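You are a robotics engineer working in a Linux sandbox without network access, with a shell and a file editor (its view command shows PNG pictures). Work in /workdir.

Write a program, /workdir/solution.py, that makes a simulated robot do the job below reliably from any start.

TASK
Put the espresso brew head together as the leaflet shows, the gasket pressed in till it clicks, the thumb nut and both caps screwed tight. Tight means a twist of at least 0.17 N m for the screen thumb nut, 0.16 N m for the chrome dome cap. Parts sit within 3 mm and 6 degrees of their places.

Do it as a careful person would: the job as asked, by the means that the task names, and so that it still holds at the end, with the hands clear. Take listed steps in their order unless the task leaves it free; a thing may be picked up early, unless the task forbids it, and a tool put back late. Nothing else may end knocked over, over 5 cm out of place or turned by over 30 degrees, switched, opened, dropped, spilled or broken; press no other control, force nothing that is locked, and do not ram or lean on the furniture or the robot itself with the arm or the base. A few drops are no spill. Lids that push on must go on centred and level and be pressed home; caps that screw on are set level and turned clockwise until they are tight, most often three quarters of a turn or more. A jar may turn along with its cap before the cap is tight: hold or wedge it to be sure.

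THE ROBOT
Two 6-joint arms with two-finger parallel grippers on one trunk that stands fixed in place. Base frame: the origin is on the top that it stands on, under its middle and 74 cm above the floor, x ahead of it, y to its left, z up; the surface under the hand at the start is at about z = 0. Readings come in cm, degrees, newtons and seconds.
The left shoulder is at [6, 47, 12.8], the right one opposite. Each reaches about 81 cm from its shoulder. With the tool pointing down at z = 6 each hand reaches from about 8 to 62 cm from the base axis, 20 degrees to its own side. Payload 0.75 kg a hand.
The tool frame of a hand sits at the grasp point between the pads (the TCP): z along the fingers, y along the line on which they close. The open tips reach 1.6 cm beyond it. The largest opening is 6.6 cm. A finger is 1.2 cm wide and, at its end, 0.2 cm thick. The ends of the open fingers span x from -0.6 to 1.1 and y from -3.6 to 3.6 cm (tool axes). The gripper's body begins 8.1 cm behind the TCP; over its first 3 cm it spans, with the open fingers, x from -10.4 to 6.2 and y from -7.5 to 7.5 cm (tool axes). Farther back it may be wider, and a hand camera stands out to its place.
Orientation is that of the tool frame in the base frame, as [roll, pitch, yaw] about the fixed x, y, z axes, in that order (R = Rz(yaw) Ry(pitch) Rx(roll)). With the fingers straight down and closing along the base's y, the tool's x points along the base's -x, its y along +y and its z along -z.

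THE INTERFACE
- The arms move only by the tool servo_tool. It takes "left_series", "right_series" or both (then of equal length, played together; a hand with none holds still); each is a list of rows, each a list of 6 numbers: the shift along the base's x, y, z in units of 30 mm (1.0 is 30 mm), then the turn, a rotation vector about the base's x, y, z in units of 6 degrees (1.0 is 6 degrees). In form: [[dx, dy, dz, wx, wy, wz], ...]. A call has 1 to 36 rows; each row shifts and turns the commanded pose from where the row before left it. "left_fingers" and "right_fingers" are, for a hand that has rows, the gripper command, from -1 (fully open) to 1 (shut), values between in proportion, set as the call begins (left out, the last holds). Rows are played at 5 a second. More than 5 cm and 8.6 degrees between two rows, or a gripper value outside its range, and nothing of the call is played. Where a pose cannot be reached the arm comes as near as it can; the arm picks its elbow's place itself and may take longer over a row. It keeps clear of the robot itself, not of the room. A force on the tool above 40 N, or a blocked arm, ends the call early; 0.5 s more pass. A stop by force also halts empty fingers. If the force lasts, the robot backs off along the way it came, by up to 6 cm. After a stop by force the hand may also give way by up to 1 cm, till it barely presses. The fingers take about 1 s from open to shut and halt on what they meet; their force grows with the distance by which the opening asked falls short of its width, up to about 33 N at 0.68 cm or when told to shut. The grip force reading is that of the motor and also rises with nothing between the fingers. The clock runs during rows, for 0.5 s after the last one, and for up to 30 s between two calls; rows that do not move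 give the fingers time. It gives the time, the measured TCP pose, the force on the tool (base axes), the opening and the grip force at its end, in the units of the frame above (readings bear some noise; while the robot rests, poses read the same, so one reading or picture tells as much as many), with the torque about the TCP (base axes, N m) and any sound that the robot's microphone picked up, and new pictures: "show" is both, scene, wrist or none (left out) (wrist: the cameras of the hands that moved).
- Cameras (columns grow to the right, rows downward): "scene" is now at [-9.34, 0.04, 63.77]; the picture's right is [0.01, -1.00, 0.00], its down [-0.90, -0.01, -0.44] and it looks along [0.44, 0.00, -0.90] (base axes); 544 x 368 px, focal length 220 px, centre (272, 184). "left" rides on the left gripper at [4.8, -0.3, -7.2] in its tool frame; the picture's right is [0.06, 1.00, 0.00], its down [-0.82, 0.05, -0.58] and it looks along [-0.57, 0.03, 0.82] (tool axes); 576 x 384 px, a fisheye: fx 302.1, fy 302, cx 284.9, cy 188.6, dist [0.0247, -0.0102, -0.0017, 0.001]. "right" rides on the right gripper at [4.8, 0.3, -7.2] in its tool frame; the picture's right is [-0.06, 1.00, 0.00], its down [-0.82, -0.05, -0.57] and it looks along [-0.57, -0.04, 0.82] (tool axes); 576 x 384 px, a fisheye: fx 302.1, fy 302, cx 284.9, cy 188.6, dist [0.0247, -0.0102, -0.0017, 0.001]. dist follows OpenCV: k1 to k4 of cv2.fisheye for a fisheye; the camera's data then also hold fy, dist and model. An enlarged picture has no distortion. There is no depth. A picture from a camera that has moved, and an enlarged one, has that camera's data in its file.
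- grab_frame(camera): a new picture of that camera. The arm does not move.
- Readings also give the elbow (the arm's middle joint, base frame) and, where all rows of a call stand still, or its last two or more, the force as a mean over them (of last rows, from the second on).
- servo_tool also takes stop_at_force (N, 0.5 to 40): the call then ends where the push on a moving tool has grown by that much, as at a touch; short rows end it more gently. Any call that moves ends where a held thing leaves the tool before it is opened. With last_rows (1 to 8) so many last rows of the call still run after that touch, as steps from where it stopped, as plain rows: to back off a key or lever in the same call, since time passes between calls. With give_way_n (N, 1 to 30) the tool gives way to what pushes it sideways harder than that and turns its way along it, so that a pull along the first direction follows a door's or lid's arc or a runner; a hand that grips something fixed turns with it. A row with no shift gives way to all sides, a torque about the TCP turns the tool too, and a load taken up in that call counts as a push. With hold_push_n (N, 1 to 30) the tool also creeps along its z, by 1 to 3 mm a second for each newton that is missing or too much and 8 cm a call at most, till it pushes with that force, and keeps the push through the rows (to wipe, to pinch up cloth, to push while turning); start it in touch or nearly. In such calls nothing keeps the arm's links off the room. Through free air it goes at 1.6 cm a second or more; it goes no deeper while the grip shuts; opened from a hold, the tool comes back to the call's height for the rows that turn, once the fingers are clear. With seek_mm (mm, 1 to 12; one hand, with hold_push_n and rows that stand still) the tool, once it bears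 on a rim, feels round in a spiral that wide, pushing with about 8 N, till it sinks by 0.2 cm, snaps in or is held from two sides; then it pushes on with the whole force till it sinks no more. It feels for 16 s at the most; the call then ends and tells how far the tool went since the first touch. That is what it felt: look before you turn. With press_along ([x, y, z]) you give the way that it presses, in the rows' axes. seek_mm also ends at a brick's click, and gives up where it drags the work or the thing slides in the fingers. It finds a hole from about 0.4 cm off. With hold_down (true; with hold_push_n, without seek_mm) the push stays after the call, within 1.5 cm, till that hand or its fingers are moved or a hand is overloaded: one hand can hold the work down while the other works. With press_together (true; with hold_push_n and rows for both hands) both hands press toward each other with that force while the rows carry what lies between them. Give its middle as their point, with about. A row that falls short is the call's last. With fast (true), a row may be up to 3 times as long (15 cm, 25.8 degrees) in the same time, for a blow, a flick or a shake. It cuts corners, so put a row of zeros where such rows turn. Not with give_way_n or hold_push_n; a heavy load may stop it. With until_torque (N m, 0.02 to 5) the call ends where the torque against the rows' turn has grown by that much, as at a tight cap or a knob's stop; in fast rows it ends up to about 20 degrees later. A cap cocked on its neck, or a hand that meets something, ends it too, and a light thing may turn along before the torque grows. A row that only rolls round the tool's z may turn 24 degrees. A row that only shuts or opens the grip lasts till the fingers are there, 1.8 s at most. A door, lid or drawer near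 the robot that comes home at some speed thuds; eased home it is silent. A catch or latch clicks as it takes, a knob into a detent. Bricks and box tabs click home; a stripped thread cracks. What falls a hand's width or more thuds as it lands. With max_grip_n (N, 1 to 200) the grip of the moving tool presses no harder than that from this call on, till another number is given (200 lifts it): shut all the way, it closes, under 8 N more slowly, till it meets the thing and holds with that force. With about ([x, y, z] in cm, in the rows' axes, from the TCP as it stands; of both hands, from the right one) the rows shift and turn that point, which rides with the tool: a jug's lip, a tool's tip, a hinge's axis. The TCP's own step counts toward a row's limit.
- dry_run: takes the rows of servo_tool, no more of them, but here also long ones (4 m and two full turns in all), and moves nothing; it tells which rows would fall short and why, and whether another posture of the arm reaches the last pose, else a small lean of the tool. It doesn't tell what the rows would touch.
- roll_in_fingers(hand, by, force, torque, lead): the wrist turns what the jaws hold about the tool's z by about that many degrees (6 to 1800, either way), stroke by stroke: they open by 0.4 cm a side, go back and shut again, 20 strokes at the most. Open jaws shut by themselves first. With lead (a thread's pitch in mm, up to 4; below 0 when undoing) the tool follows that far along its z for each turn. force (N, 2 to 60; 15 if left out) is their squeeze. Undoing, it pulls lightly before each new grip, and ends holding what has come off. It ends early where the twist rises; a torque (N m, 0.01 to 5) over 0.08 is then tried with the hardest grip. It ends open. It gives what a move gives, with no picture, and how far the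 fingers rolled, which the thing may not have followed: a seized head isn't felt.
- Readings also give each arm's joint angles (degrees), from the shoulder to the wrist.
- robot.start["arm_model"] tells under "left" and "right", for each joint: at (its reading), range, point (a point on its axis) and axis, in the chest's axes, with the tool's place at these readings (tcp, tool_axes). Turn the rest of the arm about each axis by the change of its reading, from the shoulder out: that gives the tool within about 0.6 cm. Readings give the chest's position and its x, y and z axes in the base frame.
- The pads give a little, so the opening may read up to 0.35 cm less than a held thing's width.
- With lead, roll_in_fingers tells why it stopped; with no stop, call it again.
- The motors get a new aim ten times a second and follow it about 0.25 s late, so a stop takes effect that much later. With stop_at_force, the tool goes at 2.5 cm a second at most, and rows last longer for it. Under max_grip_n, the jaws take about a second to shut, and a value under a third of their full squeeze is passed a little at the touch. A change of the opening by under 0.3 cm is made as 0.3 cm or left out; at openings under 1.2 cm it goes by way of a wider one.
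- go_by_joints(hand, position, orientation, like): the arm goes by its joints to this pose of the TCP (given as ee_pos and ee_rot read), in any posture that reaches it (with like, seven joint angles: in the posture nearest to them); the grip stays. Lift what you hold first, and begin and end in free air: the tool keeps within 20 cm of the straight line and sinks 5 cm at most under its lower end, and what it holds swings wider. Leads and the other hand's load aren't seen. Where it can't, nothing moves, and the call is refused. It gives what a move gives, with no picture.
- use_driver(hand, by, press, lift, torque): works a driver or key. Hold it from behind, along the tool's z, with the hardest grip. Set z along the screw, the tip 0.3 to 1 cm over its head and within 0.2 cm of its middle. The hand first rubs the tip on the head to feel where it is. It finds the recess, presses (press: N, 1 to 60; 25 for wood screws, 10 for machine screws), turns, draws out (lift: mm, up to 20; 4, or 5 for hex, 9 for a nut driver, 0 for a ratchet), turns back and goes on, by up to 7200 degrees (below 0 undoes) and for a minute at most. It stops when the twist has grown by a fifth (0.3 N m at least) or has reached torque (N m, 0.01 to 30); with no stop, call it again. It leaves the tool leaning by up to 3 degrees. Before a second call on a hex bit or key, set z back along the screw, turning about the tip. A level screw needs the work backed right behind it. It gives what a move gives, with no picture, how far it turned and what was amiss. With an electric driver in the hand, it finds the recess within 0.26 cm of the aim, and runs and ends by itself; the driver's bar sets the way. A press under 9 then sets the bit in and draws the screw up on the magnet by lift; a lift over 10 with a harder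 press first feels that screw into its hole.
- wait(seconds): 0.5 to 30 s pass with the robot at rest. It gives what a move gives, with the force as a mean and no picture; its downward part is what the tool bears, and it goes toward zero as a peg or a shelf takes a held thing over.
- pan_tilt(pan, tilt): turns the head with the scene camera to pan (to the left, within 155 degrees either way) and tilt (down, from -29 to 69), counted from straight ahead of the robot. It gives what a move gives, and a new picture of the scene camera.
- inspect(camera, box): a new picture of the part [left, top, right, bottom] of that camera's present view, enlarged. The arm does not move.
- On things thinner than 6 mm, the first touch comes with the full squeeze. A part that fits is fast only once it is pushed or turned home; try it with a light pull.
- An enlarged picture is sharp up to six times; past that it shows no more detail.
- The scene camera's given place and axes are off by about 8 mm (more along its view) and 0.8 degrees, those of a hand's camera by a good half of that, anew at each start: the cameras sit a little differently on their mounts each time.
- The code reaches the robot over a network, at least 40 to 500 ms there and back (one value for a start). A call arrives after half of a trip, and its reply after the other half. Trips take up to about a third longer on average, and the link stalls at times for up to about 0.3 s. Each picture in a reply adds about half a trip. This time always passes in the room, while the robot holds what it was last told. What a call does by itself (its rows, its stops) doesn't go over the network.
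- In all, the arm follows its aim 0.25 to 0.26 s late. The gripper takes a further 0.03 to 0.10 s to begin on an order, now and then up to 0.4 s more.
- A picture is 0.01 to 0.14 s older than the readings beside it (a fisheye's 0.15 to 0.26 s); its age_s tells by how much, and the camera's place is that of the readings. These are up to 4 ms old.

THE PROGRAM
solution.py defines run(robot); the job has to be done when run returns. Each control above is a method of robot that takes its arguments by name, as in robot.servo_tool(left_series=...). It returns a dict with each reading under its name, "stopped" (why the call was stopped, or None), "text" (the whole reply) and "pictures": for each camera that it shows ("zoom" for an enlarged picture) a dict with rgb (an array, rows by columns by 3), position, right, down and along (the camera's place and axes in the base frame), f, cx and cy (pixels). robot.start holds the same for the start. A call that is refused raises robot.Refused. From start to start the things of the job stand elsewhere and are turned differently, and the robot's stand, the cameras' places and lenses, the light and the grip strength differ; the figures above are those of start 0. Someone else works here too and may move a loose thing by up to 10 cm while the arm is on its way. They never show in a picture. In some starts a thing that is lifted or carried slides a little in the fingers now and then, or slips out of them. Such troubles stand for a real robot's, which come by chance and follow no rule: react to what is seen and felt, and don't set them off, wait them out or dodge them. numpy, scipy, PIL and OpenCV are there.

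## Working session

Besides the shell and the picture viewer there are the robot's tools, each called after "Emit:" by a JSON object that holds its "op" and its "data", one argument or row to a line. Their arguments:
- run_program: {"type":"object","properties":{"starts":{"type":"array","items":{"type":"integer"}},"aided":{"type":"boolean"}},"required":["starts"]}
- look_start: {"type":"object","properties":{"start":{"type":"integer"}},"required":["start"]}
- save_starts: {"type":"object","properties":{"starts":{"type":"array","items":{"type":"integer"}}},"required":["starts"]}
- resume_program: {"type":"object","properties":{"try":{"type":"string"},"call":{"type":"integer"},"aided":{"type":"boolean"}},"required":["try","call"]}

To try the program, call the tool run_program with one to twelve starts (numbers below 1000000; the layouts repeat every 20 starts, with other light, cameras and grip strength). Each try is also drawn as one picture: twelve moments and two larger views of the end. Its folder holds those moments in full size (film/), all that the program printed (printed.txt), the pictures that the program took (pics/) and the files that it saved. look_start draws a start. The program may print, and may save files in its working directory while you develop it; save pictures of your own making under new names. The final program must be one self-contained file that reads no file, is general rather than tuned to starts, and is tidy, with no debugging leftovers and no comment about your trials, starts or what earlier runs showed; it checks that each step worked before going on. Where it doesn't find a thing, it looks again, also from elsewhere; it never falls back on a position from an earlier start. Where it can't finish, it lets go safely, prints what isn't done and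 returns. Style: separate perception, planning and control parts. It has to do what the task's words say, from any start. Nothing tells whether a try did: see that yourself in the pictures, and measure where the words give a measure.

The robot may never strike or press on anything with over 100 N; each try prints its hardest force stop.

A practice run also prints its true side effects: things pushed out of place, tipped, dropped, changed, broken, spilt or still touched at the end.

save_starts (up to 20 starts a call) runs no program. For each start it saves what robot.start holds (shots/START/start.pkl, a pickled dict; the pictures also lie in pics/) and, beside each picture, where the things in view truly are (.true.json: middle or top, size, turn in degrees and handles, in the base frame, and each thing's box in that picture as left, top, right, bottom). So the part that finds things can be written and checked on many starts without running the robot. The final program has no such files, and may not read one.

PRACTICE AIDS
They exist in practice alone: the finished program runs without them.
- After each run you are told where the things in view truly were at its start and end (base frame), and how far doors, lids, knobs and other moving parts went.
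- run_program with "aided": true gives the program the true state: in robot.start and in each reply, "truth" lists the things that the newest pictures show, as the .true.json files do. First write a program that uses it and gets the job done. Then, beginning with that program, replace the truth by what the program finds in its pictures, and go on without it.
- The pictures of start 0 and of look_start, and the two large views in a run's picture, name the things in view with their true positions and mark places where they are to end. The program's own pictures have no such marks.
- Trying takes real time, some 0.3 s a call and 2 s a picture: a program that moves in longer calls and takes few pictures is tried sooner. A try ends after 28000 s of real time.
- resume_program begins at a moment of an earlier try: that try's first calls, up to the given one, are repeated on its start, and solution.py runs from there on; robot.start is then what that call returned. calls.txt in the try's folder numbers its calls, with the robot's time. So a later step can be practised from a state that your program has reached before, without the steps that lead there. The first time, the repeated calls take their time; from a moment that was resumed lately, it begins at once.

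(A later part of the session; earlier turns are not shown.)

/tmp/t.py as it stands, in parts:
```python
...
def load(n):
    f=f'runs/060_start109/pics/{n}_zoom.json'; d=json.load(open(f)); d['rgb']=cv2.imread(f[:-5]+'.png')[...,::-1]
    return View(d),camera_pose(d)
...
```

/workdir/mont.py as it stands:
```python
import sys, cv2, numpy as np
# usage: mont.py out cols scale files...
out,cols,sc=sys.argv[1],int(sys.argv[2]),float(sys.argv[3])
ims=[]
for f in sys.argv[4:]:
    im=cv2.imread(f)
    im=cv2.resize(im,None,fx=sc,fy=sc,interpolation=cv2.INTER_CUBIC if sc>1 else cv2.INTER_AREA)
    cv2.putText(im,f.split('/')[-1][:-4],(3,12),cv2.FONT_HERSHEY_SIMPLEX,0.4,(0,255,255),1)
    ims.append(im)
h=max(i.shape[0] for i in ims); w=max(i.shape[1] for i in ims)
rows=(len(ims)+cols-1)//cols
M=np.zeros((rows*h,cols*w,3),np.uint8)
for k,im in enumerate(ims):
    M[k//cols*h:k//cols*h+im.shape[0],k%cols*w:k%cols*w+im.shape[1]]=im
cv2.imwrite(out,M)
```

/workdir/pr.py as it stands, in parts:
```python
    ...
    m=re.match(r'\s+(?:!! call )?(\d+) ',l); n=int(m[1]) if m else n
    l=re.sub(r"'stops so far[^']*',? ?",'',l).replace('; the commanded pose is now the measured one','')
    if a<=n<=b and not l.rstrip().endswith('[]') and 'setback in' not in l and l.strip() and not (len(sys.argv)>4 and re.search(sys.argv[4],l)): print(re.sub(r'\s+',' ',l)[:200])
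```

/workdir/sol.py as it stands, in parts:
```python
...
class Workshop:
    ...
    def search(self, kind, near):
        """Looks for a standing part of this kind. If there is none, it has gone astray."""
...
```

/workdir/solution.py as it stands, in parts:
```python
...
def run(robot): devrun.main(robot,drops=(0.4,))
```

Emit:
{"op": "run_program", "data": {
  "starts": [30,31,32,33,34,35],
  "aided": true
}}

```text
start 30: the program ran to its end; ended at 2101 s after 1167 calls; force stops 0; side effects: none; picture: runs/063_start30/film.png
truly, at the start (base frame, cm): brew head body middle [22.6, 2.8, 4.1], turned -103.0 degrees; brass diffuser middle [22.6, 26.2, 0.8], turned -162.0 degrees; shower screen middle [15.1, 24.4, 0.6], turned -108.0 degrees; brass valve pin middle [28.7, -34.2, 2.0], turned 132.0 degrees; valve spring middle [27.6, -24.9, 1.2], turned -178.0 degrees; blue jet filter middle [32.8, -15.2, 2.0], turned 18.0 degrees; group gasket middle [41.6, 39.8, 0.8], turned -68.0 degrees; screen thumb nut middle [45.3, -2.4, 0.7], turned 58.0 degrees; chrome dome cap middle [42.7, -36.9, 1.7], turned 42.0 degrees; chrome dome cap middle [5.6, -21.8, 1.7], turned 85.0 degrees; leaflet middle [60.9, 9.5, 13.3], turned -86.0 degrees
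truly, at the end (base frame, cm): brew head body middle [22.6, 2.9, 4.1], turned -103.0 degrees; brass diffuser middle [23.8, 8.3, 6.0], turned -132.0 degrees; shower screen middle [23.8, 8.3, 6.4], turned -107.0 degrees; brass valve pin middle [22.1, 0.7, 7.0], turned 174.0 degrees; valve spring middle [34.4, -4.7, 0.8], turned 148.0 degrees; blue jet filter middle [20.8, -4.9, 7.0], turned 113.0 degrees; group gasket middle [23.8, 8.3, 6.0], turned -170.0 degrees; chrome dome cap middle [22.1, 0.8, 8.3], turned 103.0 degrees; chrome dome cap middle [20.8, -4.9, 8.3], turned 17.0 degrees
                                                                                                                                                                                                                                                                                                                                                                                                                                                                                                                                                                                                                                                                                                                                                                                                                                                                                                                                                                                                                                                                                                                                                                                                                                                                                                                                                                                                                                                                                                                                                                                                                                                                                                                                                                                                                                                                          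                                                                                                                                                                                                                                                                                                                                                                                                                                                                                                                                                                                                                                                                                             
calls 1167 pics 212 cpu 330

start 31: the program ran to its end; ended at 1959 s after 953 calls; force stops 0; side effects: none; picture: runs/063_start31/film.png
truly, at the start (base frame, cm): brew head body middle [27.8, -0.7, 4.1], turned -2.0 degrees; brass diffuser middle [5.8, 21.6, 0.8], turned 27.0 degrees; shower screen middle [33.6, 32.6, 0.6], turned 30.0 degrees; brass valve pin middle [3.8, -14.7, 2.0], turned 13.0 degrees; valve spring middle [33.5, -44.2, 1.2], turned 122.0 degrees; blue jet filter middle [37.4, -13.9, 2.0], turned 141.0 degrees; group gasket middle [27.3, 12.7, 0.8], turned -135.0 degrees; screen thumb nut middle [11.5, 4.5, 0.7], turned 24.0 degrees; chrome dome cap middle [13.4, -21.5, 1.7], turned 108.0 degrees; chrome dome cap middle [32.9, -29.3, 1.7], turned -153.0 degrees; leaflet middle [57.5, -5.9, 13.3], turned -93.0 degrees
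truly, at the end (base frame, cm): brew head body middle [27.6, -1.3, 4.1], turned 0.0 degrees; shower screen middle [22.0, -1.3, 6.4], turned -11.0 degrees; blue jet filter middle [35.6, -1.3, 7.0], turned 153.0 degrees; group gasket middle [22.1, -1.3, 6.0], turned -162.0 degrees; screen thumb nut middle [22.1, -1.3, 7.7], turned 12.0 degrees; chrome dome cap middle [29.8, -1.3, 8.3], turned 81.0 degrees; chrome dome cap middle [35.6, -1.2, 8.3], turned -33.0 degrees
                                                                                                                                                                                                                                                                                                                                                                                                                                                                                                                                                                                                                                                                                                                                                                                                                                                                                                                                                                                                                                                                                                                                                                                                                                                                                                                                                                                                                                                                                                                                                                                                                                                                                                                                                                                                                                                                                                                                                                                                     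                                                                                                                                                                                                                                                                                                                                                                                                                                                                                                                                                                   
calls 953 pics 174 cpu 244

start 32: the program ran to its end; ended at 1502 s after 866 calls; force stops 0; side effects: none; picture: runs/063_start32/film.png
truly, at the start (base frame, cm): brew head body middle [22.2, 2.1, 4.1], turned 47.0 degrees; brass diffuser middle [30.8, 22.1, 0.8], turned 86.0 degrees; shower screen middle [34.0, 32.1, 0.6], turned 54.0 degrees; brass valve pin middle [41.3, -7.7, 2.0], turned -166.0 degrees; valve spring middle [11.7, -32.2, 1.2], turned 6.0 degrees; blue jet filter middle [15.6, -15.0, 2.0], turned 109.0 degrees; group gasket middle [7.8, 25.6, 0.8], turned -73.0 degrees; screen thumb nut middle [42.3, 3.1, 0.7], turned 24.0 degrees; chrome dome cap middle [32.8, -31.5, 1.7], turned -135.0 degrees; chrome dome cap middle [38.3, -17.3, 1.7], turned 66.0 degrees; leaflet middle [58.2, -4.6, 13.3], turned -81.0 degrees
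truly, at the end (base frame, cm): brew head body middle [22.1, 2.3, 4.1], turned 45.0 degrees; brass diffuser middle [18.2, -1.6, 6.0], turned 59.0 degrees; shower screen middle [18.2, -1.6, 6.4], turned 5.0 degrees; brass valve pin middle [23.6, 3.9, 7.0], turned 126.0 degrees; blue jet filter middle [27.7, 8.0, 7.0], turned -124.0 degrees; group gasket middle [18.2, -1.6, 6.0], turned 37.0 degrees; screen thumb nut middle [18.2, -1.6, 7.7], turned 72.0 degrees; chrome dome cap middle [27.7, 8.0, 8.3], turned -116.0 degrees; chrome dome cap middle [23.6, 3.9, 8.3], turned 65.0 degrees
                                                                                                                                                                                                                                                                                                                                                                                                                                                                                                                                                                                                                                                                                                                                                                                                                                                                                                                                                                                                                                                                                                                                                                                                                                                                                                                                                                                                                                                                                                                                                                                                                                                                                                                                                                                                                                                                             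                                                                                                                                                                                                                                                                                                                                                                                                                                                                                                                                                                                                                                                                                           
calls 866 pics 150 cpu 202

start 33: the program ran to its end; ended at 2440 s after 1294 calls; force stops 25, the hardest at 74 N; side effects: none; picture: runs/063_start33/film.png
truly, at the start (base frame, cm): brew head body middle [27.2, -17.6, 4.1], turned -174.0 degrees; brass diffuser middle [22.0, 5.7, 0.8], turned 26.0 degrees; shower screen middle [35.0, -5.1, 0.6], turned 19.0 degrees; brass valve pin middle [27.1, -44.0, 2.0], turned 141.0 degrees; valve spring middle [1.1, -27.6, 1.2], turned 56.0 degrees; blue jet filter middle [30.7, -29.9, 2.0], turned -179.0 degrees; group gasket middle [25.7, 21.0, 0.8], turned -123.0 degrees; screen thumb nut middle [6.2, 23.5, 0.7], turned 28.0 degrees; chrome dome cap middle [18.8, -0.6, 1.7], turned -20.0 degrees; chrome dome cap middle [25.0, -34.2, 1.7], turned -65.0 degrees; leaflet middle [54.3, -14.4, 13.3], turned -95.0 degrees
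truly, at the end (base frame, cm): brew head body middle [27.2, -17.9, 4.1], turned -175.0 degrees; brass diffuser middle [32.6, -17.4, 6.0], turned 0.0 degrees; shower screen middle [32.7, -17.5, 6.4], turned 10.0 degrees; brass valve pin middle [22.1, -31.2, 0.8], turned -54.0 degrees; valve spring middle [1.1, -27.6, 1.2], turned 56.0 degrees; blue jet filter middle [38.0, -25.6, 0.7], turned 134.0 degrees; group gasket middle [32.7, -17.5, 6.0], turned 90.0 degrees; screen thumb nut middle [32.7, -17.5, 7.7], turned 26.0 degrees; chrome dome cap middle [18.8, -0.6, 1.7], turned -20.0 degrees; chrome dome cap middle [25.0, -34.2, 1.7], turned -65.0 degrees
                                                                                                                                                                                                                                                                                                                                                                                                                                                                                                                                                                                                                                                                                                                                                                                                                                                                                                                                                                                                                                                                                                                                                                                                                                                                                                                                                                                                                                                                                                                                                                                                                                                                                                                                                                                                   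                                                                                                                                                                                                                                                                                                                                                                                                                                                                                                                                                                                                                                                                                                                                                                    
calls 1294 pics 239 cpu 493

start 34: the program ran to its end; ended at 1697 s after 916 calls; force stops 0; side effects: none; picture: runs/063_start34/film.png
truly, at the start (base frame, cm): brew head body middle [28.5, -1.5, 4.1], turned -19.0 degrees; brass diffuser middle [20.3, 17.5, 0.8], turned -2.0 degrees; shower screen middle [26.5, 25.4, 0.6], turned -129.0 degrees; brass valve pin middle [27.9, -40.2, 2.0], turned -171.0 degrees; valve spring middle [15.8, -21.3, 1.2], turned 52.0 degrees; blue jet filter middle [32.3, -17.8, 2.0], turned 111.0 degrees; group gasket middle [35.7, 17.1, 0.8], turned -110.0 degrees; screen thumb nut middle [31.0, 35.6, 0.7], turned 44.0 degrees; chrome dome cap middle [37.9, -32.0, 1.7], turned 7.0 degrees; chrome dome cap middle [9.3, -15.9, 1.7], turned 62.0 degrees; leaflet middle [58.8, -13.0, 13.3], turned -84.0 degrees
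truly, at the end (base frame, cm): brew head body middle [28.4, -1.3, 4.1], turned -21.0 degrees; brass diffuser middle [23.2, 0.7, 6.0], turned 40.0 degrees; shower screen middle [23.3, 0.7, 6.4], turned -123.0 degrees; brass valve pin middle [30.4, -2.1, 7.0], turned -127.0 degrees; valve spring middle [30.5, -2.1, 7.8], turned 54.0 degrees; blue jet filter middle [35.9, -4.1, 7.0], turned 111.0 degrees; group gasket middle [23.3, 0.7, 6.0], turned -138.0 degrees; screen thumb nut middle [23.3, 0.7, 7.7], turned -18.0 degrees; chrome dome cap middle [35.9, -4.1, 8.3], turned 131.0 degrees; chrome dome cap middle [30.5, -2.0, 8.3], turned -129.0 degrees
                                                                                                                                                                                                                                                                                                                                                                                                                                                                                                                                                                                                                                                                                                                                                                                                                                                                                                                                                                                                                                                                                                                                                                                                                                                                                                                                                                                                                                                                                                                                                                                                                                                                                                                                                                                                        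                                                                                                                                                                                                                                                                                                                                                                                                                                                                                                                                                                                                                                                                                                                                                                
calls 916 pics 163 cpu 249

start 35: the program ran to its end; ended at 1690 s after 832 calls; force stops 0; side effects: none; picture: runs/063_start35/film.png
truly, at the start (base frame, cm): brew head body middle [21.9, -4.3, 4.1], turned -125.0 degrees; brass diffuser middle [43.9, -0.3, 0.8], turned -84.0 degrees; shower screen middle [31.0, 31.5, 0.6], turned 75.0 degrees; brass valve pin middle [30.8, -37.2, 2.0], turned -66.0 degrees; valve spring middle [47.2, -9.8, 1.2], turned 58.0 degrees; blue jet filter middle [37.2, -25.9, 2.0], turned 45.0 degrees; group gasket middle [44.3, 15.6, 0.8], turned 147.0 degrees; screen thumb nut middle [24.8, 21.5, 0.7], turned 96.0 degrees; chrome dome cap middle [48.0, -28.7, 1.7], turned -147.0 degrees; chrome dome cap middle [38.4, -34.8, 1.7], turned -9.0 degrees; leaflet middle [63.1, -2.5, 13.3], turned -82.0 degrees
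truly, at the end (base frame, cm): brew head body middle [21.7, -4.0, 4.1], turned -123.0 degrees; shower screen middle [24.7, 0.6, 6.4], turned 37.0 degrees; brass valve pin middle [20.5, -5.8, 7.0], turned 41.0 degrees; blue jet filter middle [17.3, -10.7, 7.0], turned 84.0 degrees; group gasket middle [24.7, 0.6, 6.0], turned 56.0 degrees; screen thumb nut middle [24.7, 0.6, 7.7], turned 67.0 degrees; chrome dome cap middle [20.5, -5.8, 8.3], turned 7.0 degrees; chrome dome cap middle [17.3, -10.7, 8.3], turned -15.0 degrees
                                                                                                                                                                                                                                                                                                                                                                                                                                                                                                                                                                                                                                                                                                                                                                                                                                                                                                                                                                                                                                                                                                                                                                                                                                                                                                                                                                                                                                                                                                                                                                                                                                                                                                                                                                                                                                                                                                                                         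                                                                                                                                                                                                                                                                                                                                                                                                                                                                                                                                                                                                                               
calls 832 pics 154 cpu 206
```

```bash
cd /workdir && sed -n '/STEP 5/,/STEP 6/p' runs/063_start30/printed.txt | cut -c1-160 | grep -v ' body ' | head -30; echo; sed -n '/STEP 4/,$p' runs/063_start33/printed.txt | sed 's/; the commanded pose is now the measured one//' | cut -c1-170 | grep -v '^ *$' | grep -v ' load \| part \| body \| stray \|setback in' | head -75
```

```text
STEP 5 spring over the pin
 528 take right valve spring [ 27.88 -24.7    0.  ]  twist -15 lean 0 cost 2.8
  533 part 0.68 [ 28.  -24.8  -0. ] T[27.6, -24.9] z[0.0, 2.4] tilt0
  536 part 0.70 [ 27.99 -24.8   -0.01] T[27.6, -24.9] z[0.0, 2.4] tilt0
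  540 load 0.56 gap 1.65 top [0.28 0.01 0.42] axis [ 0.1 -0.1] foot [ 27.94 -24.83  -0.01] T[27.6, -24.9] z[0.0, 2.4] tilt0
   !! call 543 play<follow<insert<do ['heard: thud']
 545 INJECT way valve spring [22.57  0.7  13.97]
Setback: the valve spring has gone astray.
  553 onbody 0.52 [ 0.1  -0.18 -0.61] at 6.70 tilt 0.5 T[34.4, -4.7] z[0.0, 1.7] tilt90 yaw148.0
  559 onbody 0.41 [ 0.23 -0.15 -0.05] at 6.70 tilt 0.3 T[34.4, -4.7] z[0.0, 1.7] tilt90 yaw148.0
  565 onbody 0.45 [-0.45  0.24  0.07] at 6.70 tilt 0.7 T[34.4, -4.7] z[0.0, 1.7] tilt90 yaw148.0
  569 onbody 0.49 [0.04 0.45 0.13] at 6.60 tilt 0.8 T[34.4, -4.7] z[0.0, 1.7] tilt90 yaw148.0
  575 onbody 0.39 None at 6.60  T[34.4, -4.7] z[0.0, 1.7] tilt90 yaw148.0
  581 onbody 0.41 [ 0.46 -0.01 -0.09] at 6.60 tilt 0.7 T[34.4, -4.7] z[0.0, 1.7] tilt90 yaw148.0
  587 onbody 0.51 [-0.32  0.06 -0.18] at 6.60 tilt 0.4 T[34.4, -4.7] z[0.0, 1.7] tilt90 yaw148.0
== CK 6 call 587 t 1012.9 cpu 138
STEP 6 filter into the end port

STEP 4 pin into the middle port
 494 take right valve pin [ 27.17 -43.68   0.  ]  twist 0 lean 0 cost 0.0
 511 INJECT way valve pin [ 29.21 -30.11  12.86]
Setback: the valve pin has gone astray.
  526 suspects False [[22.0, -31.0], [21.0, -13.0], [38.0, -25.0]]
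  542 examine [ 22.   -31.14   1.1 ] 1.44 [ 21.71 -31.26   0.72] tilt 99 yaw -154 T[21.7, -31.4] z[-0.7, 2.4] tilt98 yaw-56.0 cpu 117
  542 TRACKED valve pin [ 21.71 -31.26   0.85] tilt 98 yaw -154
 544 grab right valve pin cost 14.1 width 4.0 -> posture 1 stance [22.05 45.15  2.16 71.35 11.42  8.73] cpu 119
   !! call 552 play<nudge<settle<grab ['stopped in row 3 (right hand): the force on the tool passed its limit at 67 N (the readings are from after the stop)']
   !! call 553 play<nudge<settle<grab ['stopped in row 3 (right hand): the force on the tool passed its limit at 62 N (the readings are from after the stop)']
   !! call 554 play<nudge<settle<grab ['stopped in row 3 (right hand): the force on the tool passed its limit at 63 N (the readings are from after the stop)']
   !! call 555 play<nudge<settle<grab ['stopped in row 3 (right hand): the force on the tool passed its limit at 48 N (the readings are from after the stop)']
   !! call 556 play<nudge<settle<grab ['stopped in row 3 (right hand): the force on the tool passed its limit at 50 N (the readings are from after the stop)']
   !! call 557 play<nudge<settle<grab ['stopped in row 3 (right hand): the force on the tool passed its limit at 49 N (the readings are from after the stop)']
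   !! call 558 play<nudge<settle<grab ['stopped in row 3 (right hand): the force on the tool passed its limit at 48 N (the readings are from after the stop)']
Setback: the arm does not get there.
  575 suspects False [[22.0, -31.0], [38.0, -25.0], [21.0, -13.0]]
  591 examine [ 22.03 -31.18   1.1 ] 1.50 [ 21.71 -31.27   0.69] tilt 99 yaw -155 T[21.7, -31.4] z[-0.7, 2.4] tilt98 yaw-56.0 cpu 131
  591 TRACKED valve pin [ 21.71 -31.27   0.85] tilt 98 yaw -155
 593 grab right valve pin cost 14.1 width 4.0 -> posture 1 stance [22.05 45.12  2.16 71.22 11.44  8.7 ] cpu 133
   !! call 601 play<nudge<settle<grab ['stopped in row 3 (right hand): the force on the tool passed its limit at 49 N (the readings are from after the stop)']
   !! call 602 play<nudge<settle<grab ['stopped in row 3 (right hand): the force on the tool passed its limit at 56 N (the readings are from after the stop)']
   !! call 603 play<nudge<settle<grab ['stopped in row 3 (right hand): the force on the tool passed its limit at 50 N (the readings are from after the stop)']
   !! call 604 play<nudge<settle<grab ['stopped in row 3 (right hand): the force on the tool passed its limit at 64 N (the readings are from after the stop)']
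   !! call 605 play<nudge<settle<grab ['stopped in row 3 (right hand): the force on the tool passed its limit at 74 N (the readings are from after the stop)']
   !! call 606 play<nudge<settle<grab ['stopped in row 3 (right hand): the force on the tool passed its limit at 49 N (the readings are from after the stop)']
   !! call 607 play<nudge<settle<grab ['stopped in row 3 (right hand): the force on the tool passed its limit at 66 N (the readings are from after the stop)']
Setback: the arm does not get there.
  624 suspects False [[22.0, -31.0], [38.0, -25.0], [21.0, -13.0]]
  640 examine [ 22.04 -31.16   1.1 ] 1.47 [ 21.71 -31.27   0.7 ] tilt 99 yaw -154 T[21.7, -31.4] z[-0.7, 2.4] tilt98 yaw-56.0 cpu 145
  640 TRACKED valve pin [ 21.71 -31.27   0.85] tilt 98 yaw -154
 642 grab right valve pin cost 14.6 width 4.0 -> posture 1 stance [  21.91   43.92    2.05 -107.52   11.24    8.95] cpu 146
   !! call 650 play<nudge<settle<grab ['stopped in row 3 (right hand): the force on the tool passed its limit at 57 N (the readings are from after the stop)']
   !! call 651 play<nudge<settle<grab ['stopped in row 3 (right hand): the force on the tool passed its limit at 54 N (the readings are from after the stop)']
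   !! call 652 play<nudge<settle<grab ['stopped in row 3 (right hand): the force on the tool passed its limit at 49 N (the readings are from after the stop)']
   !! call 653 play<nudge<settle<grab ['stopped in row 3 (right hand): the force on the tool passed its limit at 52 N (the readings are from after the stop)']
   !! call 654 play<nudge<settle<grab ['stopped in row 3 (right hand): the force on the tool passed its limit at 52 N (the readings are from after the stop)']
   !! call 655 play<nudge<settle<grab ['stopped in row 3 (right hand): the force on the tool passed its limit at 55 N (the readings are from after the stop)']
   !! call 656 play<nudge<settle<grab ['stopped in row 3 (right hand): the force on the tool passed its limit at 48 N (the readings are from after the stop)']
Setback: the arm does not get there.
  673 suspects False [[22.0, -31.0], [38.0, -25.0], [21.0, -13.0]]
  689 examine [ 21.99 -31.13   1.1 ] 1.47 [ 21.71 -31.26   0.7 ] tilt 99 yaw -154 T[21.7, -31.4] z[-0.7, 2.4] tilt98 yaw-56.0 cpu 158
  689 TRACKED valve pin [ 21.71 -31.26   0.85] tilt 98 yaw -154
 691 grab right valve pin cost 14.6 width 4.0 -> posture 1 stance [  21.91   43.93    2.05 -107.52   11.24    8.95] cpu 159
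   !! call 699 play<nudge<settle<grab ['stopped in row 3 (right hand): the force on the tool passed its limit at 49 N (the readings are from after the stop)']
   !! call 700 play<nudge<settle<grab ['stopped in row 3 (right hand): the force on the tool passed its limit at 41 N (the readings are from after the stop)']
   !! call 701 play<nudge<settle<grab ['stopped in row 3 (right hand): the force on the tool passed its limit at 48 N (the readings are from after the stop)']
   !! call 705 play<nudge<settle<grab ["right hand out of reach, approached as far as the arm can: row 1 (row 1: the arm would meet the robot's body; short by 0.5 cm and 
   !! call 707 play<follow<rise<let_go ['stopped in row 3 (right hand): the force on the tool passed its limit at 50 N (the readings are from after the stop)']
Setback: the arm does not get there.
  723 suspects False [[23.0, -31.0], [38.0, -25.0], [21.0, -13.0]]
  739 examine [ 38.1  -25.32   1.1 ] 1.02 [ 38.2  -25.41   0.3 ] tilt 81 yaw 43 T[22.1, -31.2] z[-0.7, 2.3] tilt97 yaw-54.0 cpu 171
  754 examine [ 20.75 -13.43   2.9 ] 0.94 [ 21.98 -13.97   2.43] tilt 94 yaw 95 T[22.1, -31.2] z[-0.7, 2.3] tilt97 yaw-54.0 cpu 180
  769 examine [ 26.51 -17.86   7.4 ] 1.18 [ 24.98 -17.81   6.96] tilt 160 yaw 95 T[22.1, -31.2] z[-0.7, 2.3] tilt97 yaw-54.0 cpu 194
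  784 examine [ 32.79 -17.36   6.8 ] 0.00 None T[22.1, -31.2] z[-0.7, 2.3] tilt97 yaw-54.0 cpu 221
  826 suspects True [[23.0, -31.0], [27.0, -33.0], [38.0, -25.0], [34.0, -10.0], [25.0, -37.0], [28.0, -11.0], [4.0, 5.0], [45.0, -12.0]]
  844 examine [ 26.81 -33.01   1.1 ] 0.89 [ 24.98 -34.43   0.84] tilt 149 yaw -4 T[22.1, -31.2] z[-0.7, 2.3] tilt97 yaw-54.0 cpu 233
  860 examine [ 34.16 -10.22   1.1 ] 0.41 [ 33.73 -11.54   2.73] tilt 95 yaw -80 T[22.1, -31.2] z[-0.7, 2.3] tilt97 yaw-54.0 cpu 243
  876 examine [ 24.65 -36.5    1.1 ] 0.76 [ 24.49 -34.9    2.47] tilt 22 yaw -59 T[22.1, -31.2] z[-0.7, 2.3] tilt97 yaw-54.0 cpu 252
  892 examine [ 28.29 -11.3    1.18] 0.46 [ 28.33 -13.     0.33] tilt 75 yaw 95 T[22.1, -31.2] z[-0.7, 2.3] tilt97 yaw-54.0 cpu 262
  892 examine [3.59 5.34 1.1 ] 0.00 None T[22.1, -31.2] z[-0.7, 2.3] tilt97 yaw-54.0 cpu 262
  892 examine [ 44.95 -12.39   1.1 ] 0.00 None T[22.1, -31.2] z[-0.7, 2.3] tilt97 yaw-54.0 cpu 263
  892 TRACKED valve pin [ 24.98 -17.81   6.96] tilt 160 yaw 95
 894 grab right valve pin cost 11.9 width 1.8 -> posture 1 stance [ 35.13  57.36   9.2   37.44 -22.24 -17.02] cpu 274
Setback: the fingers did not find the valve pin.
  922 suspects False [[22.0, -31.0], [38.0, -25.0], [21.0, -13.0]]
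  938 examine [ 38.11 -25.33   1.1 ] 1.12 [ 38.2  -25.21   0.12] tilt 83 yaw -134 T[22.1, -31.2] z[-0.7, 2.3] tilt97 yaw-54.0 cpu 286
  953 examine [ 20.95 -13.43   2.9 ] 1.03 [ 21.88 -13.87   2.65] tilt 94 yaw 94 T[22.1, -31.2] z[-0.7, 2.3] tilt97 yaw-54.0 cpu 296
  968 examine [ 26.51 -17.86   7.4 ] 1.13 [ 25.15 -17.95   6.86] tilt 165 yaw 10 T[22.1, -31.2] z[-0.7, 2.3] tilt97 yaw-54.0 cpu 311
  983 examine [ 32.79 -17.36   6.8 ] 0.00 None T[22.1, -31.2] z[-0.7, 2.3] tilt97 yaw-54.0 cpu 337
  1025 suspects True [[23.0, -31.0], [38.0, -25.0], [34.0, -10.0], [25.0, -37.0], [3.0, 5.0], [28.0, -11.0], [5.0, 3.0], [19.0, -31.0]]
  1043 examine [ 33.97 -10.24   1.1 ] 0.47 [ 34.27 -11.36   2.29] tilt 100 yaw -85 T[22.1, -31.2] z[-0.7, 2.3] tilt97 yaw-54.0 cpu 350
  1059 examine [ 24.61 -36.58   1.1 ] 0.75 [ 24.66 -34.98   2.68] tilt 22 yaw -57 T[22.1, -31.2] z[-0.7, 2.3] tilt97 yaw-54.0 cpu 359
  1059 examine [3.36 5.41 1.1 ] 0.00 None T[22.1, -31.2] z[-0.7, 2.3] tilt97 yaw-54.0 cpu 360
  1075 examine [ 28.35 -11.36   1.18] 0.50 [ 28.48 -13.23   1.15] tilt 76 yaw 95 T[22.1, -31.2] z[-0.7, 2.3] tilt97 yaw-54.0 cpu 369
```

```bash
cd /workdir && python3 - <<'EOF'
import pickle,numpy as np
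L=pickle.load(open('runs/063_start33/log.pkl','rb'))
for l in L:
    if 546<=l['n']<=555 and l['name']=='servo_tool':
        s=l['reply']; a=np.array(l['args']['right_series']).sum(0)*[3,3,3,6,6,6]
        print(l['n'],l['tag'].split()[1][:24],a.round(1),s['right_ee_pos'],s['right_ee_rot'],s['right_finger_gap'],s['right_contact_force'])
print([l['n'] for l in L if l['name']=='inspect' and 510<l['n']<560])
EOF
ls runs/063_start33/own | sed -n '85,112p' | tr '\n' ' '; sed -n '/^class Room/,/^def /p' src/g_plan.py
```

```text
546 play<follow<travel<grab< [  0.   -2.   -2.2   8.7 -13.1 171.6] [21.71, -32.08, 7.71] [-172.6, 10.2, -60.2] 6.59 [1.0, 0.1, 2.1]
547 play<set_gap<grab<retrie [0. 0. 0. 0. 0. 0.] [21.66, -32.07, 7.65] [-172.8, 10.2, -60.3] 5.19 [-1.2, -0.1, 1.6]
549 play<nudge<approach<grab [-0.  -0.1 -3.2 -0.9  0.1 -0.8] [21.65, -32.13, 4.54] [-173.4, 9.8, -61.5] 5.19 [0.4, -0.7, 0.5]
550 play<nudge<settle<approa [-0.1  0.1 -0.6 -0.  -0.1  0.2] [21.67, -31.98, 4.02] [-173.2, 9.4, -61.0] 5.19 [0.3, 0.5, 1.2]
552 play<nudge<settle<grab<r [-0.1  0.4 -1.9  0.3 -0.2 -0.1] [21.62, -31.97, 3.3] [-172.9, 9.8, -61.4] 5.21 [-0.9, -0.9, 6.6]
553 play<nudge<settle<grab<r [-0.   0.4 -1.2  0.1 -0.1  0.1] [21.55, -32.03, 3.33] [-173.1, 9.6, -61.1] 5.5 [-1.5, -0.9, 6.3]
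554 play<nudge<settle<grab<r [ 0.   0.4 -1.2  0.2 -0.1 -0. ] [21.64, -31.95, 3.34] [-172.7, 9.7, -61.1] 5.8 [-0.6, -0.9, 4.4]
555 play<nudge<settle<grab<r [-0.1  0.4 -1.3  0.1 -0.   0. ] [21.7, -31.9, 3.39] [-172.3, 9.5, -61.0] 6.1 [-0.9, -0.8, 2.5]
[516, 521, 526, 531, 536, 542, 548, 551]
1282.png 1287.png 129.png 1292.png 132.png 135.png 139.png 156.png 157.png 160.png 167.png 177.png 182.png 187.png 192.png 197.png 203.png 209.png 212.png 220.png 234.png 239.png 244.png 249.png 254.png 260.png 265.png 266.png class Room:
    """The things that a hand has to keep clear of, but for a part at apart_from.

    Unless told to reckon closely, it takes the brew head for one block.
    """

    CELLS = np.stack(np.meshgrid(Table.XS, Table.YS, [0]), -1)[:, :, 0]

    def __init__(self, table, body, fitted, apart_from, closely):
        self.body, self.fitted, self.closely = body, fitted, closely
        self.parts = [(group[0].place, group[0].kind.shape) for group in table.clusters()
                      if apart_from is None or norm(flat(group[0].place - apart_from)) > 2.5]
        self.to_clutter = distance_map(~table.bare)
        # Whatever large hides the far side of the table counts as the leaflet.
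        hidden = ~table.bare & (self.CELLS[..., 0] > 38)
        if body is not None:
            hidden &= outside_box(carry(inv(body), self.CELLS), -BOARD, BOARD) > 2
        large = cv2.morphologyEx(hidden.astype(np.uint8), cv2.MORPH_OPEN, np.ones((7, 7)))
        self.to_leaflet = distance_map(large)

    def to_brew_head(self, points):
        local = carry(inv(self.body), points)
        return np.min([*(outside_box(local, *box) for box in BODY_BOXES),
                       *(outside_post(local, *post) for post in body_posts(self.fitted))])

    def clearance(self, points):
        """The least distance from these points to anything that stands on the table."""
        x, y, z = points.T
        gaps = [np.maximum(look_up(self.to_leaflet, x - 0.25 * z, y) - 1, z - 28),
                outside_post(points, np.zeros(2), 5.5, 9), np.hypot(x + 0.12 * z, y) - 3]
        for shoulder in SHOULDERS.values():
            gaps += [outside_post(points, shoulder, 11, 2), outside_post(points, shoulder, 7.5, 18)]
        gaps += [outside_post(points, place, shape.radius, shape.height) for place, shape in self.parts]
        if self.body is not None:
            local = carry(inv(self.body), points)
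            gaps.append(outside_box(local, -BOARD, (*BOARD[:2], BOARD_TOP)))
            gaps.append(self.to_brew_head(points) if self.closely else outside_box(local, *HEAD_BLOCK))
        return min(np.min(gap) for gap in gaps)

    def headroom(self, points):
        """The clearance, also from the table and from anything low and unknown on it."""
        x, y, z = points.T
        over_clutter = np.maximum(look_up(self.to_clutter, x, y) - 0.5, z - 2.0)
        return min(self.clearance(points), z.min(), over_clutter.min())


def between_stances(side, first, last):
```

```bash
cd /workdir/runs/063_start33/own && python3 /workdir/mont.py /tmp/m.png 4 0.55 516.png 531.png 548.png 551.png; cd /workdir; sed -n '/^@dataclass$/,$p' src/g_plan.py | sed -n '/^class Rescue/,$p'; grep -n -A8 '^def finger_points\|^HAND_POINTS' src/*.py | cut -d- -f3-
```

```text
class Rescue:
    """How an arm is to take a part that has gone astray, and the posture to put it down in."""
    cost: float
    model: ArmModel
    kind: Kind
    frame: np.ndarray   # the part's pose
    held: np.ndarray
    width: float
    posture: int

    def tool(self, frame=None, back=0.0):
        return (self.frame if frame is None else frame) @ inv(self.held) @ pose(-UP * back)


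def odd_grips(kind, frame):
    """Ways to grip a part in any pose: across its axis, a ring by its wall, or from end to end.

    Each is (cost, the part's pose with y along the grip where it can be, the tool's pose, width).
    """
    shape, axis, wall = kind.shape, frame[:3, 2], -kind.axis[1]
    middle, level = middle_of(shape, frame), unit(np.cross(UP + [1e-4, 0, 0], axis))
    beyond = (shape.height / 2 - 0.6 * kind.depth) * (1 if axis[2] > -0.5 else -1)
    width = 2 * max(r for r, low, top in shape.drums if low <= shape.height / 2 + beyond <= top)
    spins = range(0, 360, 20) if abs(axis[2]) > 0.9 else (0, 180, 20, 160, -20, -160)
    closings = [(turn(spin * axis) @ level, kind.width if wall else width) for spin in spins]
    closings += [(sign * axis, shape.height) for sign in (1, -1) if abs(axis[2]) < 0.6]
    for closing, width in closings:
        across = abs(closing @ axis) < 0.5
        for lean in range(-48, 57, 4) if across else (0, 12, -12, 24):
            along = turn(-lean * closing) @ unit(closing * closing[2] - UP)
            if across:
                tips = middle + beyond * axis + wall * closing + 0.3 * along
                part = pose(frame[:3, 3], np.c_[np.cross(closing, axis), closing, axis])
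            else:
                tips, part = middle + min(0.3, 1.3 - shape.radius) * along, frame
            if not (wall and across and along @ axis * np.sign(beyond) > -0.55):
                rotation = np.c_[np.cross(closing, along), closing, along]
                cost = abs(lean) / 40 + 5 * abs(closing[2]) + 3 * (not across)
                yield cost, part, pose(tips - rotation @ TIPS, rotation), width


def plan_rescues(models, room, kind, frame, worst=UPSIDE_DOWN):
    """The ways to take a part that has gone astray and put it down in a posture, at worst this one."""
    shape = kind.shape
    frames = [frame, turned_over(shape, frame)] if kind.reversible else [frame]
    for cost, part, tool, width in (grip for each in frames for grip in odd_grips(kind, each)):
        held, opened = inv(tool) @ part, finger_points(min(OPEN, width + RESCUE_PLAY))
        grounds = [ground_clearance(resting(shape, held, posture), width) for posture in range(worst + 1)]
        posture = next((posture for posture, ground in enumerate(grounds) if ground > 0.6), None)
        if posture is None or carry(tool, opened)[:, 2].min() < 0.05:
            continue
        way = [tool, tool @ pose(-2 * UP), raised(tool @ pose(-2 * UP), 3)]
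        fingers = room.clearance(np.concatenate([carry(each, opened) for each in way]))
        hand = min(grounds[posture], room.headroom(carry(tool, HAND_POINTS)))
        clutter = look_up(room.to_clutter, *carry(tool, opened[opened[:, 2] > 0.5])[:, :2].T).min()
        cost += (8 * posture + 3 * max(0, 0.8 - fingers) + 20 * (fingers < 0) + 2 * max(0, 2 - hand)
                 + np.clip(1 - clutter, 0, 2))
        for model in models if fingers > -0.35 and hand > 0.5 else ():
            if is_free(model, room, way, spare=0.5):
                yield Rescue(cost + strain(model, tool), model, kind, part, held, width, posture)
3, 3), (-8.1, -11)),
                              solid((-3, 3), (-7.5, 7.5), (-8.1, -14)),
                              solid((3, 6.4), (-2, 2), (-6.2, -12)),
                              solid((-3, 3), (-3, 3), (-14, -23))])


src/g_plan.py:66:def finger_points(gap):
    return np.concatenate([finger_corners(half, length)
                           for half in (-gap / 2, gap / 2) for length in (1, 2, 3, 4, 6)])


def outside_box(points, low, high):
    beyond = np.maximum(np.subtract(low, points), points - np.asarray(high))
    return norm(np.maximum(beyond, 0), axis=-1) + np.minimum(beyond.max(-1), 0)
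```

View /tmp/m.png

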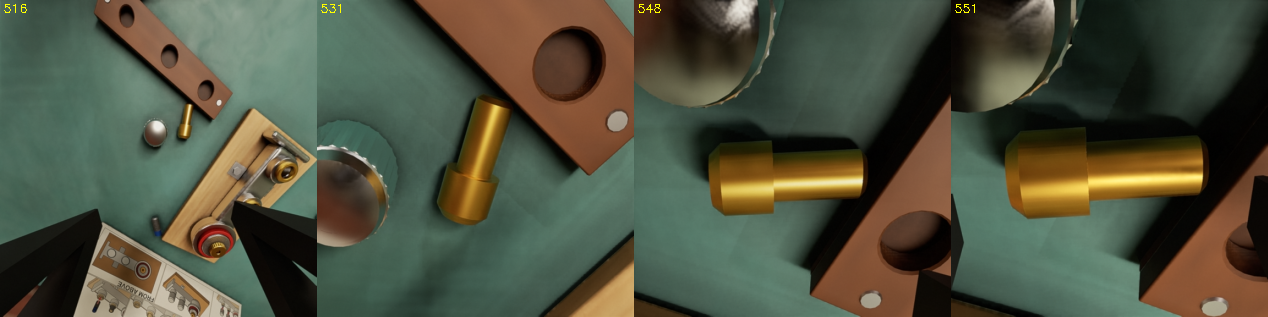

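```bash
cd /workdir && python3 - <<'EOF'
import glob,re,numpy as np
res={}
for f in sorted(glob.glob('runs/0[3-6]*/printed.txt')):
    st=None
    for l in open(f):
        if l.startswith('STEP'): st=l.split()[1]
        m=re.search(r' (\d+) onbody (\S+) (None|\[.*?\]) at (\S+).*T\[(.*?)\] z\[(.*?)\] tilt(\d+)',l)
        if m:
            z=np.array(m[6].split(','),float); at=float(m[4]); ok=abs(z[0]-at)<0.5 and (int(m[7])<6 or int(m[7])>174)
            if st=='8' and abs(z[0]-6.6)<0.01 and m[3]=='None': ok=False
            res.setdefault((st,ok),[]).append((float(m[2]),f.split('/')[1],m[1]))
for k in sorted(res):
    a=sorted(res[k]); print(k,len(a),[x[0] for x in (a[:10] if k[1] else a[-10:])],'median',a[len(a)//2][0])
import pickle; pickle.dump(res,open('tmp/onbody.pkl','wb'))
print(res['5',False]); 
EOF
python3 - <<'EOF'
import pickle,subprocess
res=pickle.load(open('/workdir/tmp/onbody.pkl','rb'))
t=[x for x in sorted(res['5',True]) if __import__('os').path.exists(f'/workdir/runs/{x[1]}/own/{int(x[2]):03d}.png')]
f=[x for x in sorted(res['5',False],reverse=True) if __import__('os').path.exists(f'/workdir/runs/{x[1]}/own/{int(x[2]):03d}.png')]
sel=t[:4]+t[len(t)//2:][:1]+f[:5]; print(sel)
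subprocess.run(['python3','/workdir/mont.py','/tmp/m.png','5','0.45']+[f'/workdir/runs/{x[1]}/own/{int(x[2]):03d}.png' for x in sel])
EOF
```

```text
('0', np.False_) 12 [0.15, 0.15, 0.16, 0.16, 0.16, 0.16, 0.17, 0.18, 0.18, 0.21] median 0.16
('0', True) 72 [0.67, 0.67, 0.75, 0.77, 0.77, 0.77, 0.78, 0.78, 0.78, 0.78] median 0.84
('1', np.False_) 19 [0.27, 0.28, 0.28, 0.29, 0.31, 0.32, 0.32, 0.33, 0.37, 0.4] median 0.27
('1', True) 119 [0.54, 0.56, 0.6, 0.6, 0.62, 0.64, 0.64, 0.65, 0.65, 0.65] median 0.75
('2', np.False_) 49 [0.43, 0.43, 0.43, 0.44, 0.44, 0.44, 0.44, 0.45, 0.46, 0.46] median 0.36
('2', True) 58 [0.53, 0.64, 0.7, 0.71, 0.71, 0.71, 0.71, 0.71, 0.71, 0.72] median 0.78
('3', np.False_) 69 [0.48, 0.48, 0.49, 0.49, 0.49, 0.49, 0.5, 0.5, 0.51, 0.52] median 0.44
('3', True) 708 [0.2, 0.27, 0.32, 0.32, 0.33, 0.33, 0.33, 0.34, 0.34, 0.35] median 0.77
('4', np.False_) 6 [0.26, 0.28, 0.28, 0.29, 0.3, 0.34] median 0.29
('4', True) 49 [0.75, 0.78, 0.78, 0.79, 0.79, 0.79, 0.79, 0.81, 0.81, 0.81] median 0.84
('5', np.False_) 7 [0.39, 0.41, 0.41, 0.45, 0.49, 0.51, 0.52] median 0.45
('5', True) 51 [0.46, 0.55, 0.57, 0.58, 0.58, 0.58, 0.6, 0.61, 0.62, 0.63] median 0.68
('6', np.False_) 9 [0.21, 0.27, 0.28, 0.3, 0.31, 0.33, 0.4, 0.42, 0.47] median 0.31
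('6', True) 46 [0.76, 0.77, 0.78, 0.79, 0.8, 0.82, 0.82, 0.83, 0.83, 0.83] median 0.86
('7', np.False_) 9 [0.15, 0.15, 0.17, 0.17, 0.2, 0.23, 0.25, 0.26, 0.3] median 0.2
('7', True) 230 [0.57, 0.61, 0.63, 0.63, 0.63, 0.64, 0.65, 0.66, 0.66, 0.66] median 0.74
('8', False) 3 [0.21, 0.22, 0.27] median 0.22
('8', True) 216 [0.61, 0.64, 0.64, 0.65, 0.65, 0.66, 0.67, 0.67, 0.68, 0.68] median 0.76
[(0.52, '063_start30', '553'), (0.41, '063_start30', '559'), (0.45, '063_start30', '565'), (0.49, '063_start30', '569'), (0.39, '063_start30', '575'), (0.41, '063_start30', '581'), (0.51, '063_start30', '587')]
[(0.46, '045_start85', '406'), (0.55, '040_start67', '1041'), (0.57, '039_start64', '908'), (0.58, '037_start47', '480'), (0.68, '033_start0', '573'), (0.52, '063_start30', '553'), (0.51, '063_start30', '587'), (0.49, '063_start30', '569'), (0.45, '063_start30', '565'), (0.41, '063_start30', '581')]
```

```bash
cd /workdir && ls && wc -l src/*.py && cat solution.py | head -30 && cat build.py
```

```text
__pycache__
build.py
bundle.py
collect.py
dev.py
dev_solution.py
devrun.py
ed.py
exp.py
geo0.py
kin.py
lab.py
mont.py
pics
pos.py
pr.py
probe1.py
rep.py
rp.py
rq.py
runs
sheet.py
shots
sol.py
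solution.py
src
st.py
start0
t1.py
t10.py
t11.py
t2.py
t3.py
t4.py
t5.py
t6.py
t7.py
t8.py
t9.py
tmp
tr.py
u1.py
u10.py
u2.py
u3.py
u4.py
u5.py
u6.py
u7.py
u8.py
u9.py
v1.py
v2.py
v3.py
v4.py
v5.py
vis.py
w1.py
w2.py
w3.py
w4.py
w5.py
w6.py
w7.py
w8.py
x1.py
x2.py
x3.py
y1.py
y10.py
y11.py
y12.py
y13.py
y14.py
y2.py
y3.py
y4.py
y5.py
y6.py
y7.py
y8.py
y9.py
   105 src/a_geometry.py
   125 src/b_things.py
   292 src/c_edges.py
   288 src/d_find.py
   215 src/e_astray.py
    94 src/f_arm.py
   439 src/g_plan.py
   258 src/h_control.py
   360 src/i_workshop.py
   441 src/j_job.py
  2617 total
import sys; sys.path.insert(0,'/workdir')
import devrun
def run(robot): devrun.main(robot,drops=(0.4,))
import glob,sys
def build(out='/workdir/sol.py',extra=''):
    s=''.join(open(f).read() for f in sorted(glob.glob('/workdir/src/[a-z]_*.py')))
    open(out,'w').write(s+extra)
if __name__=='__main__': build()
```

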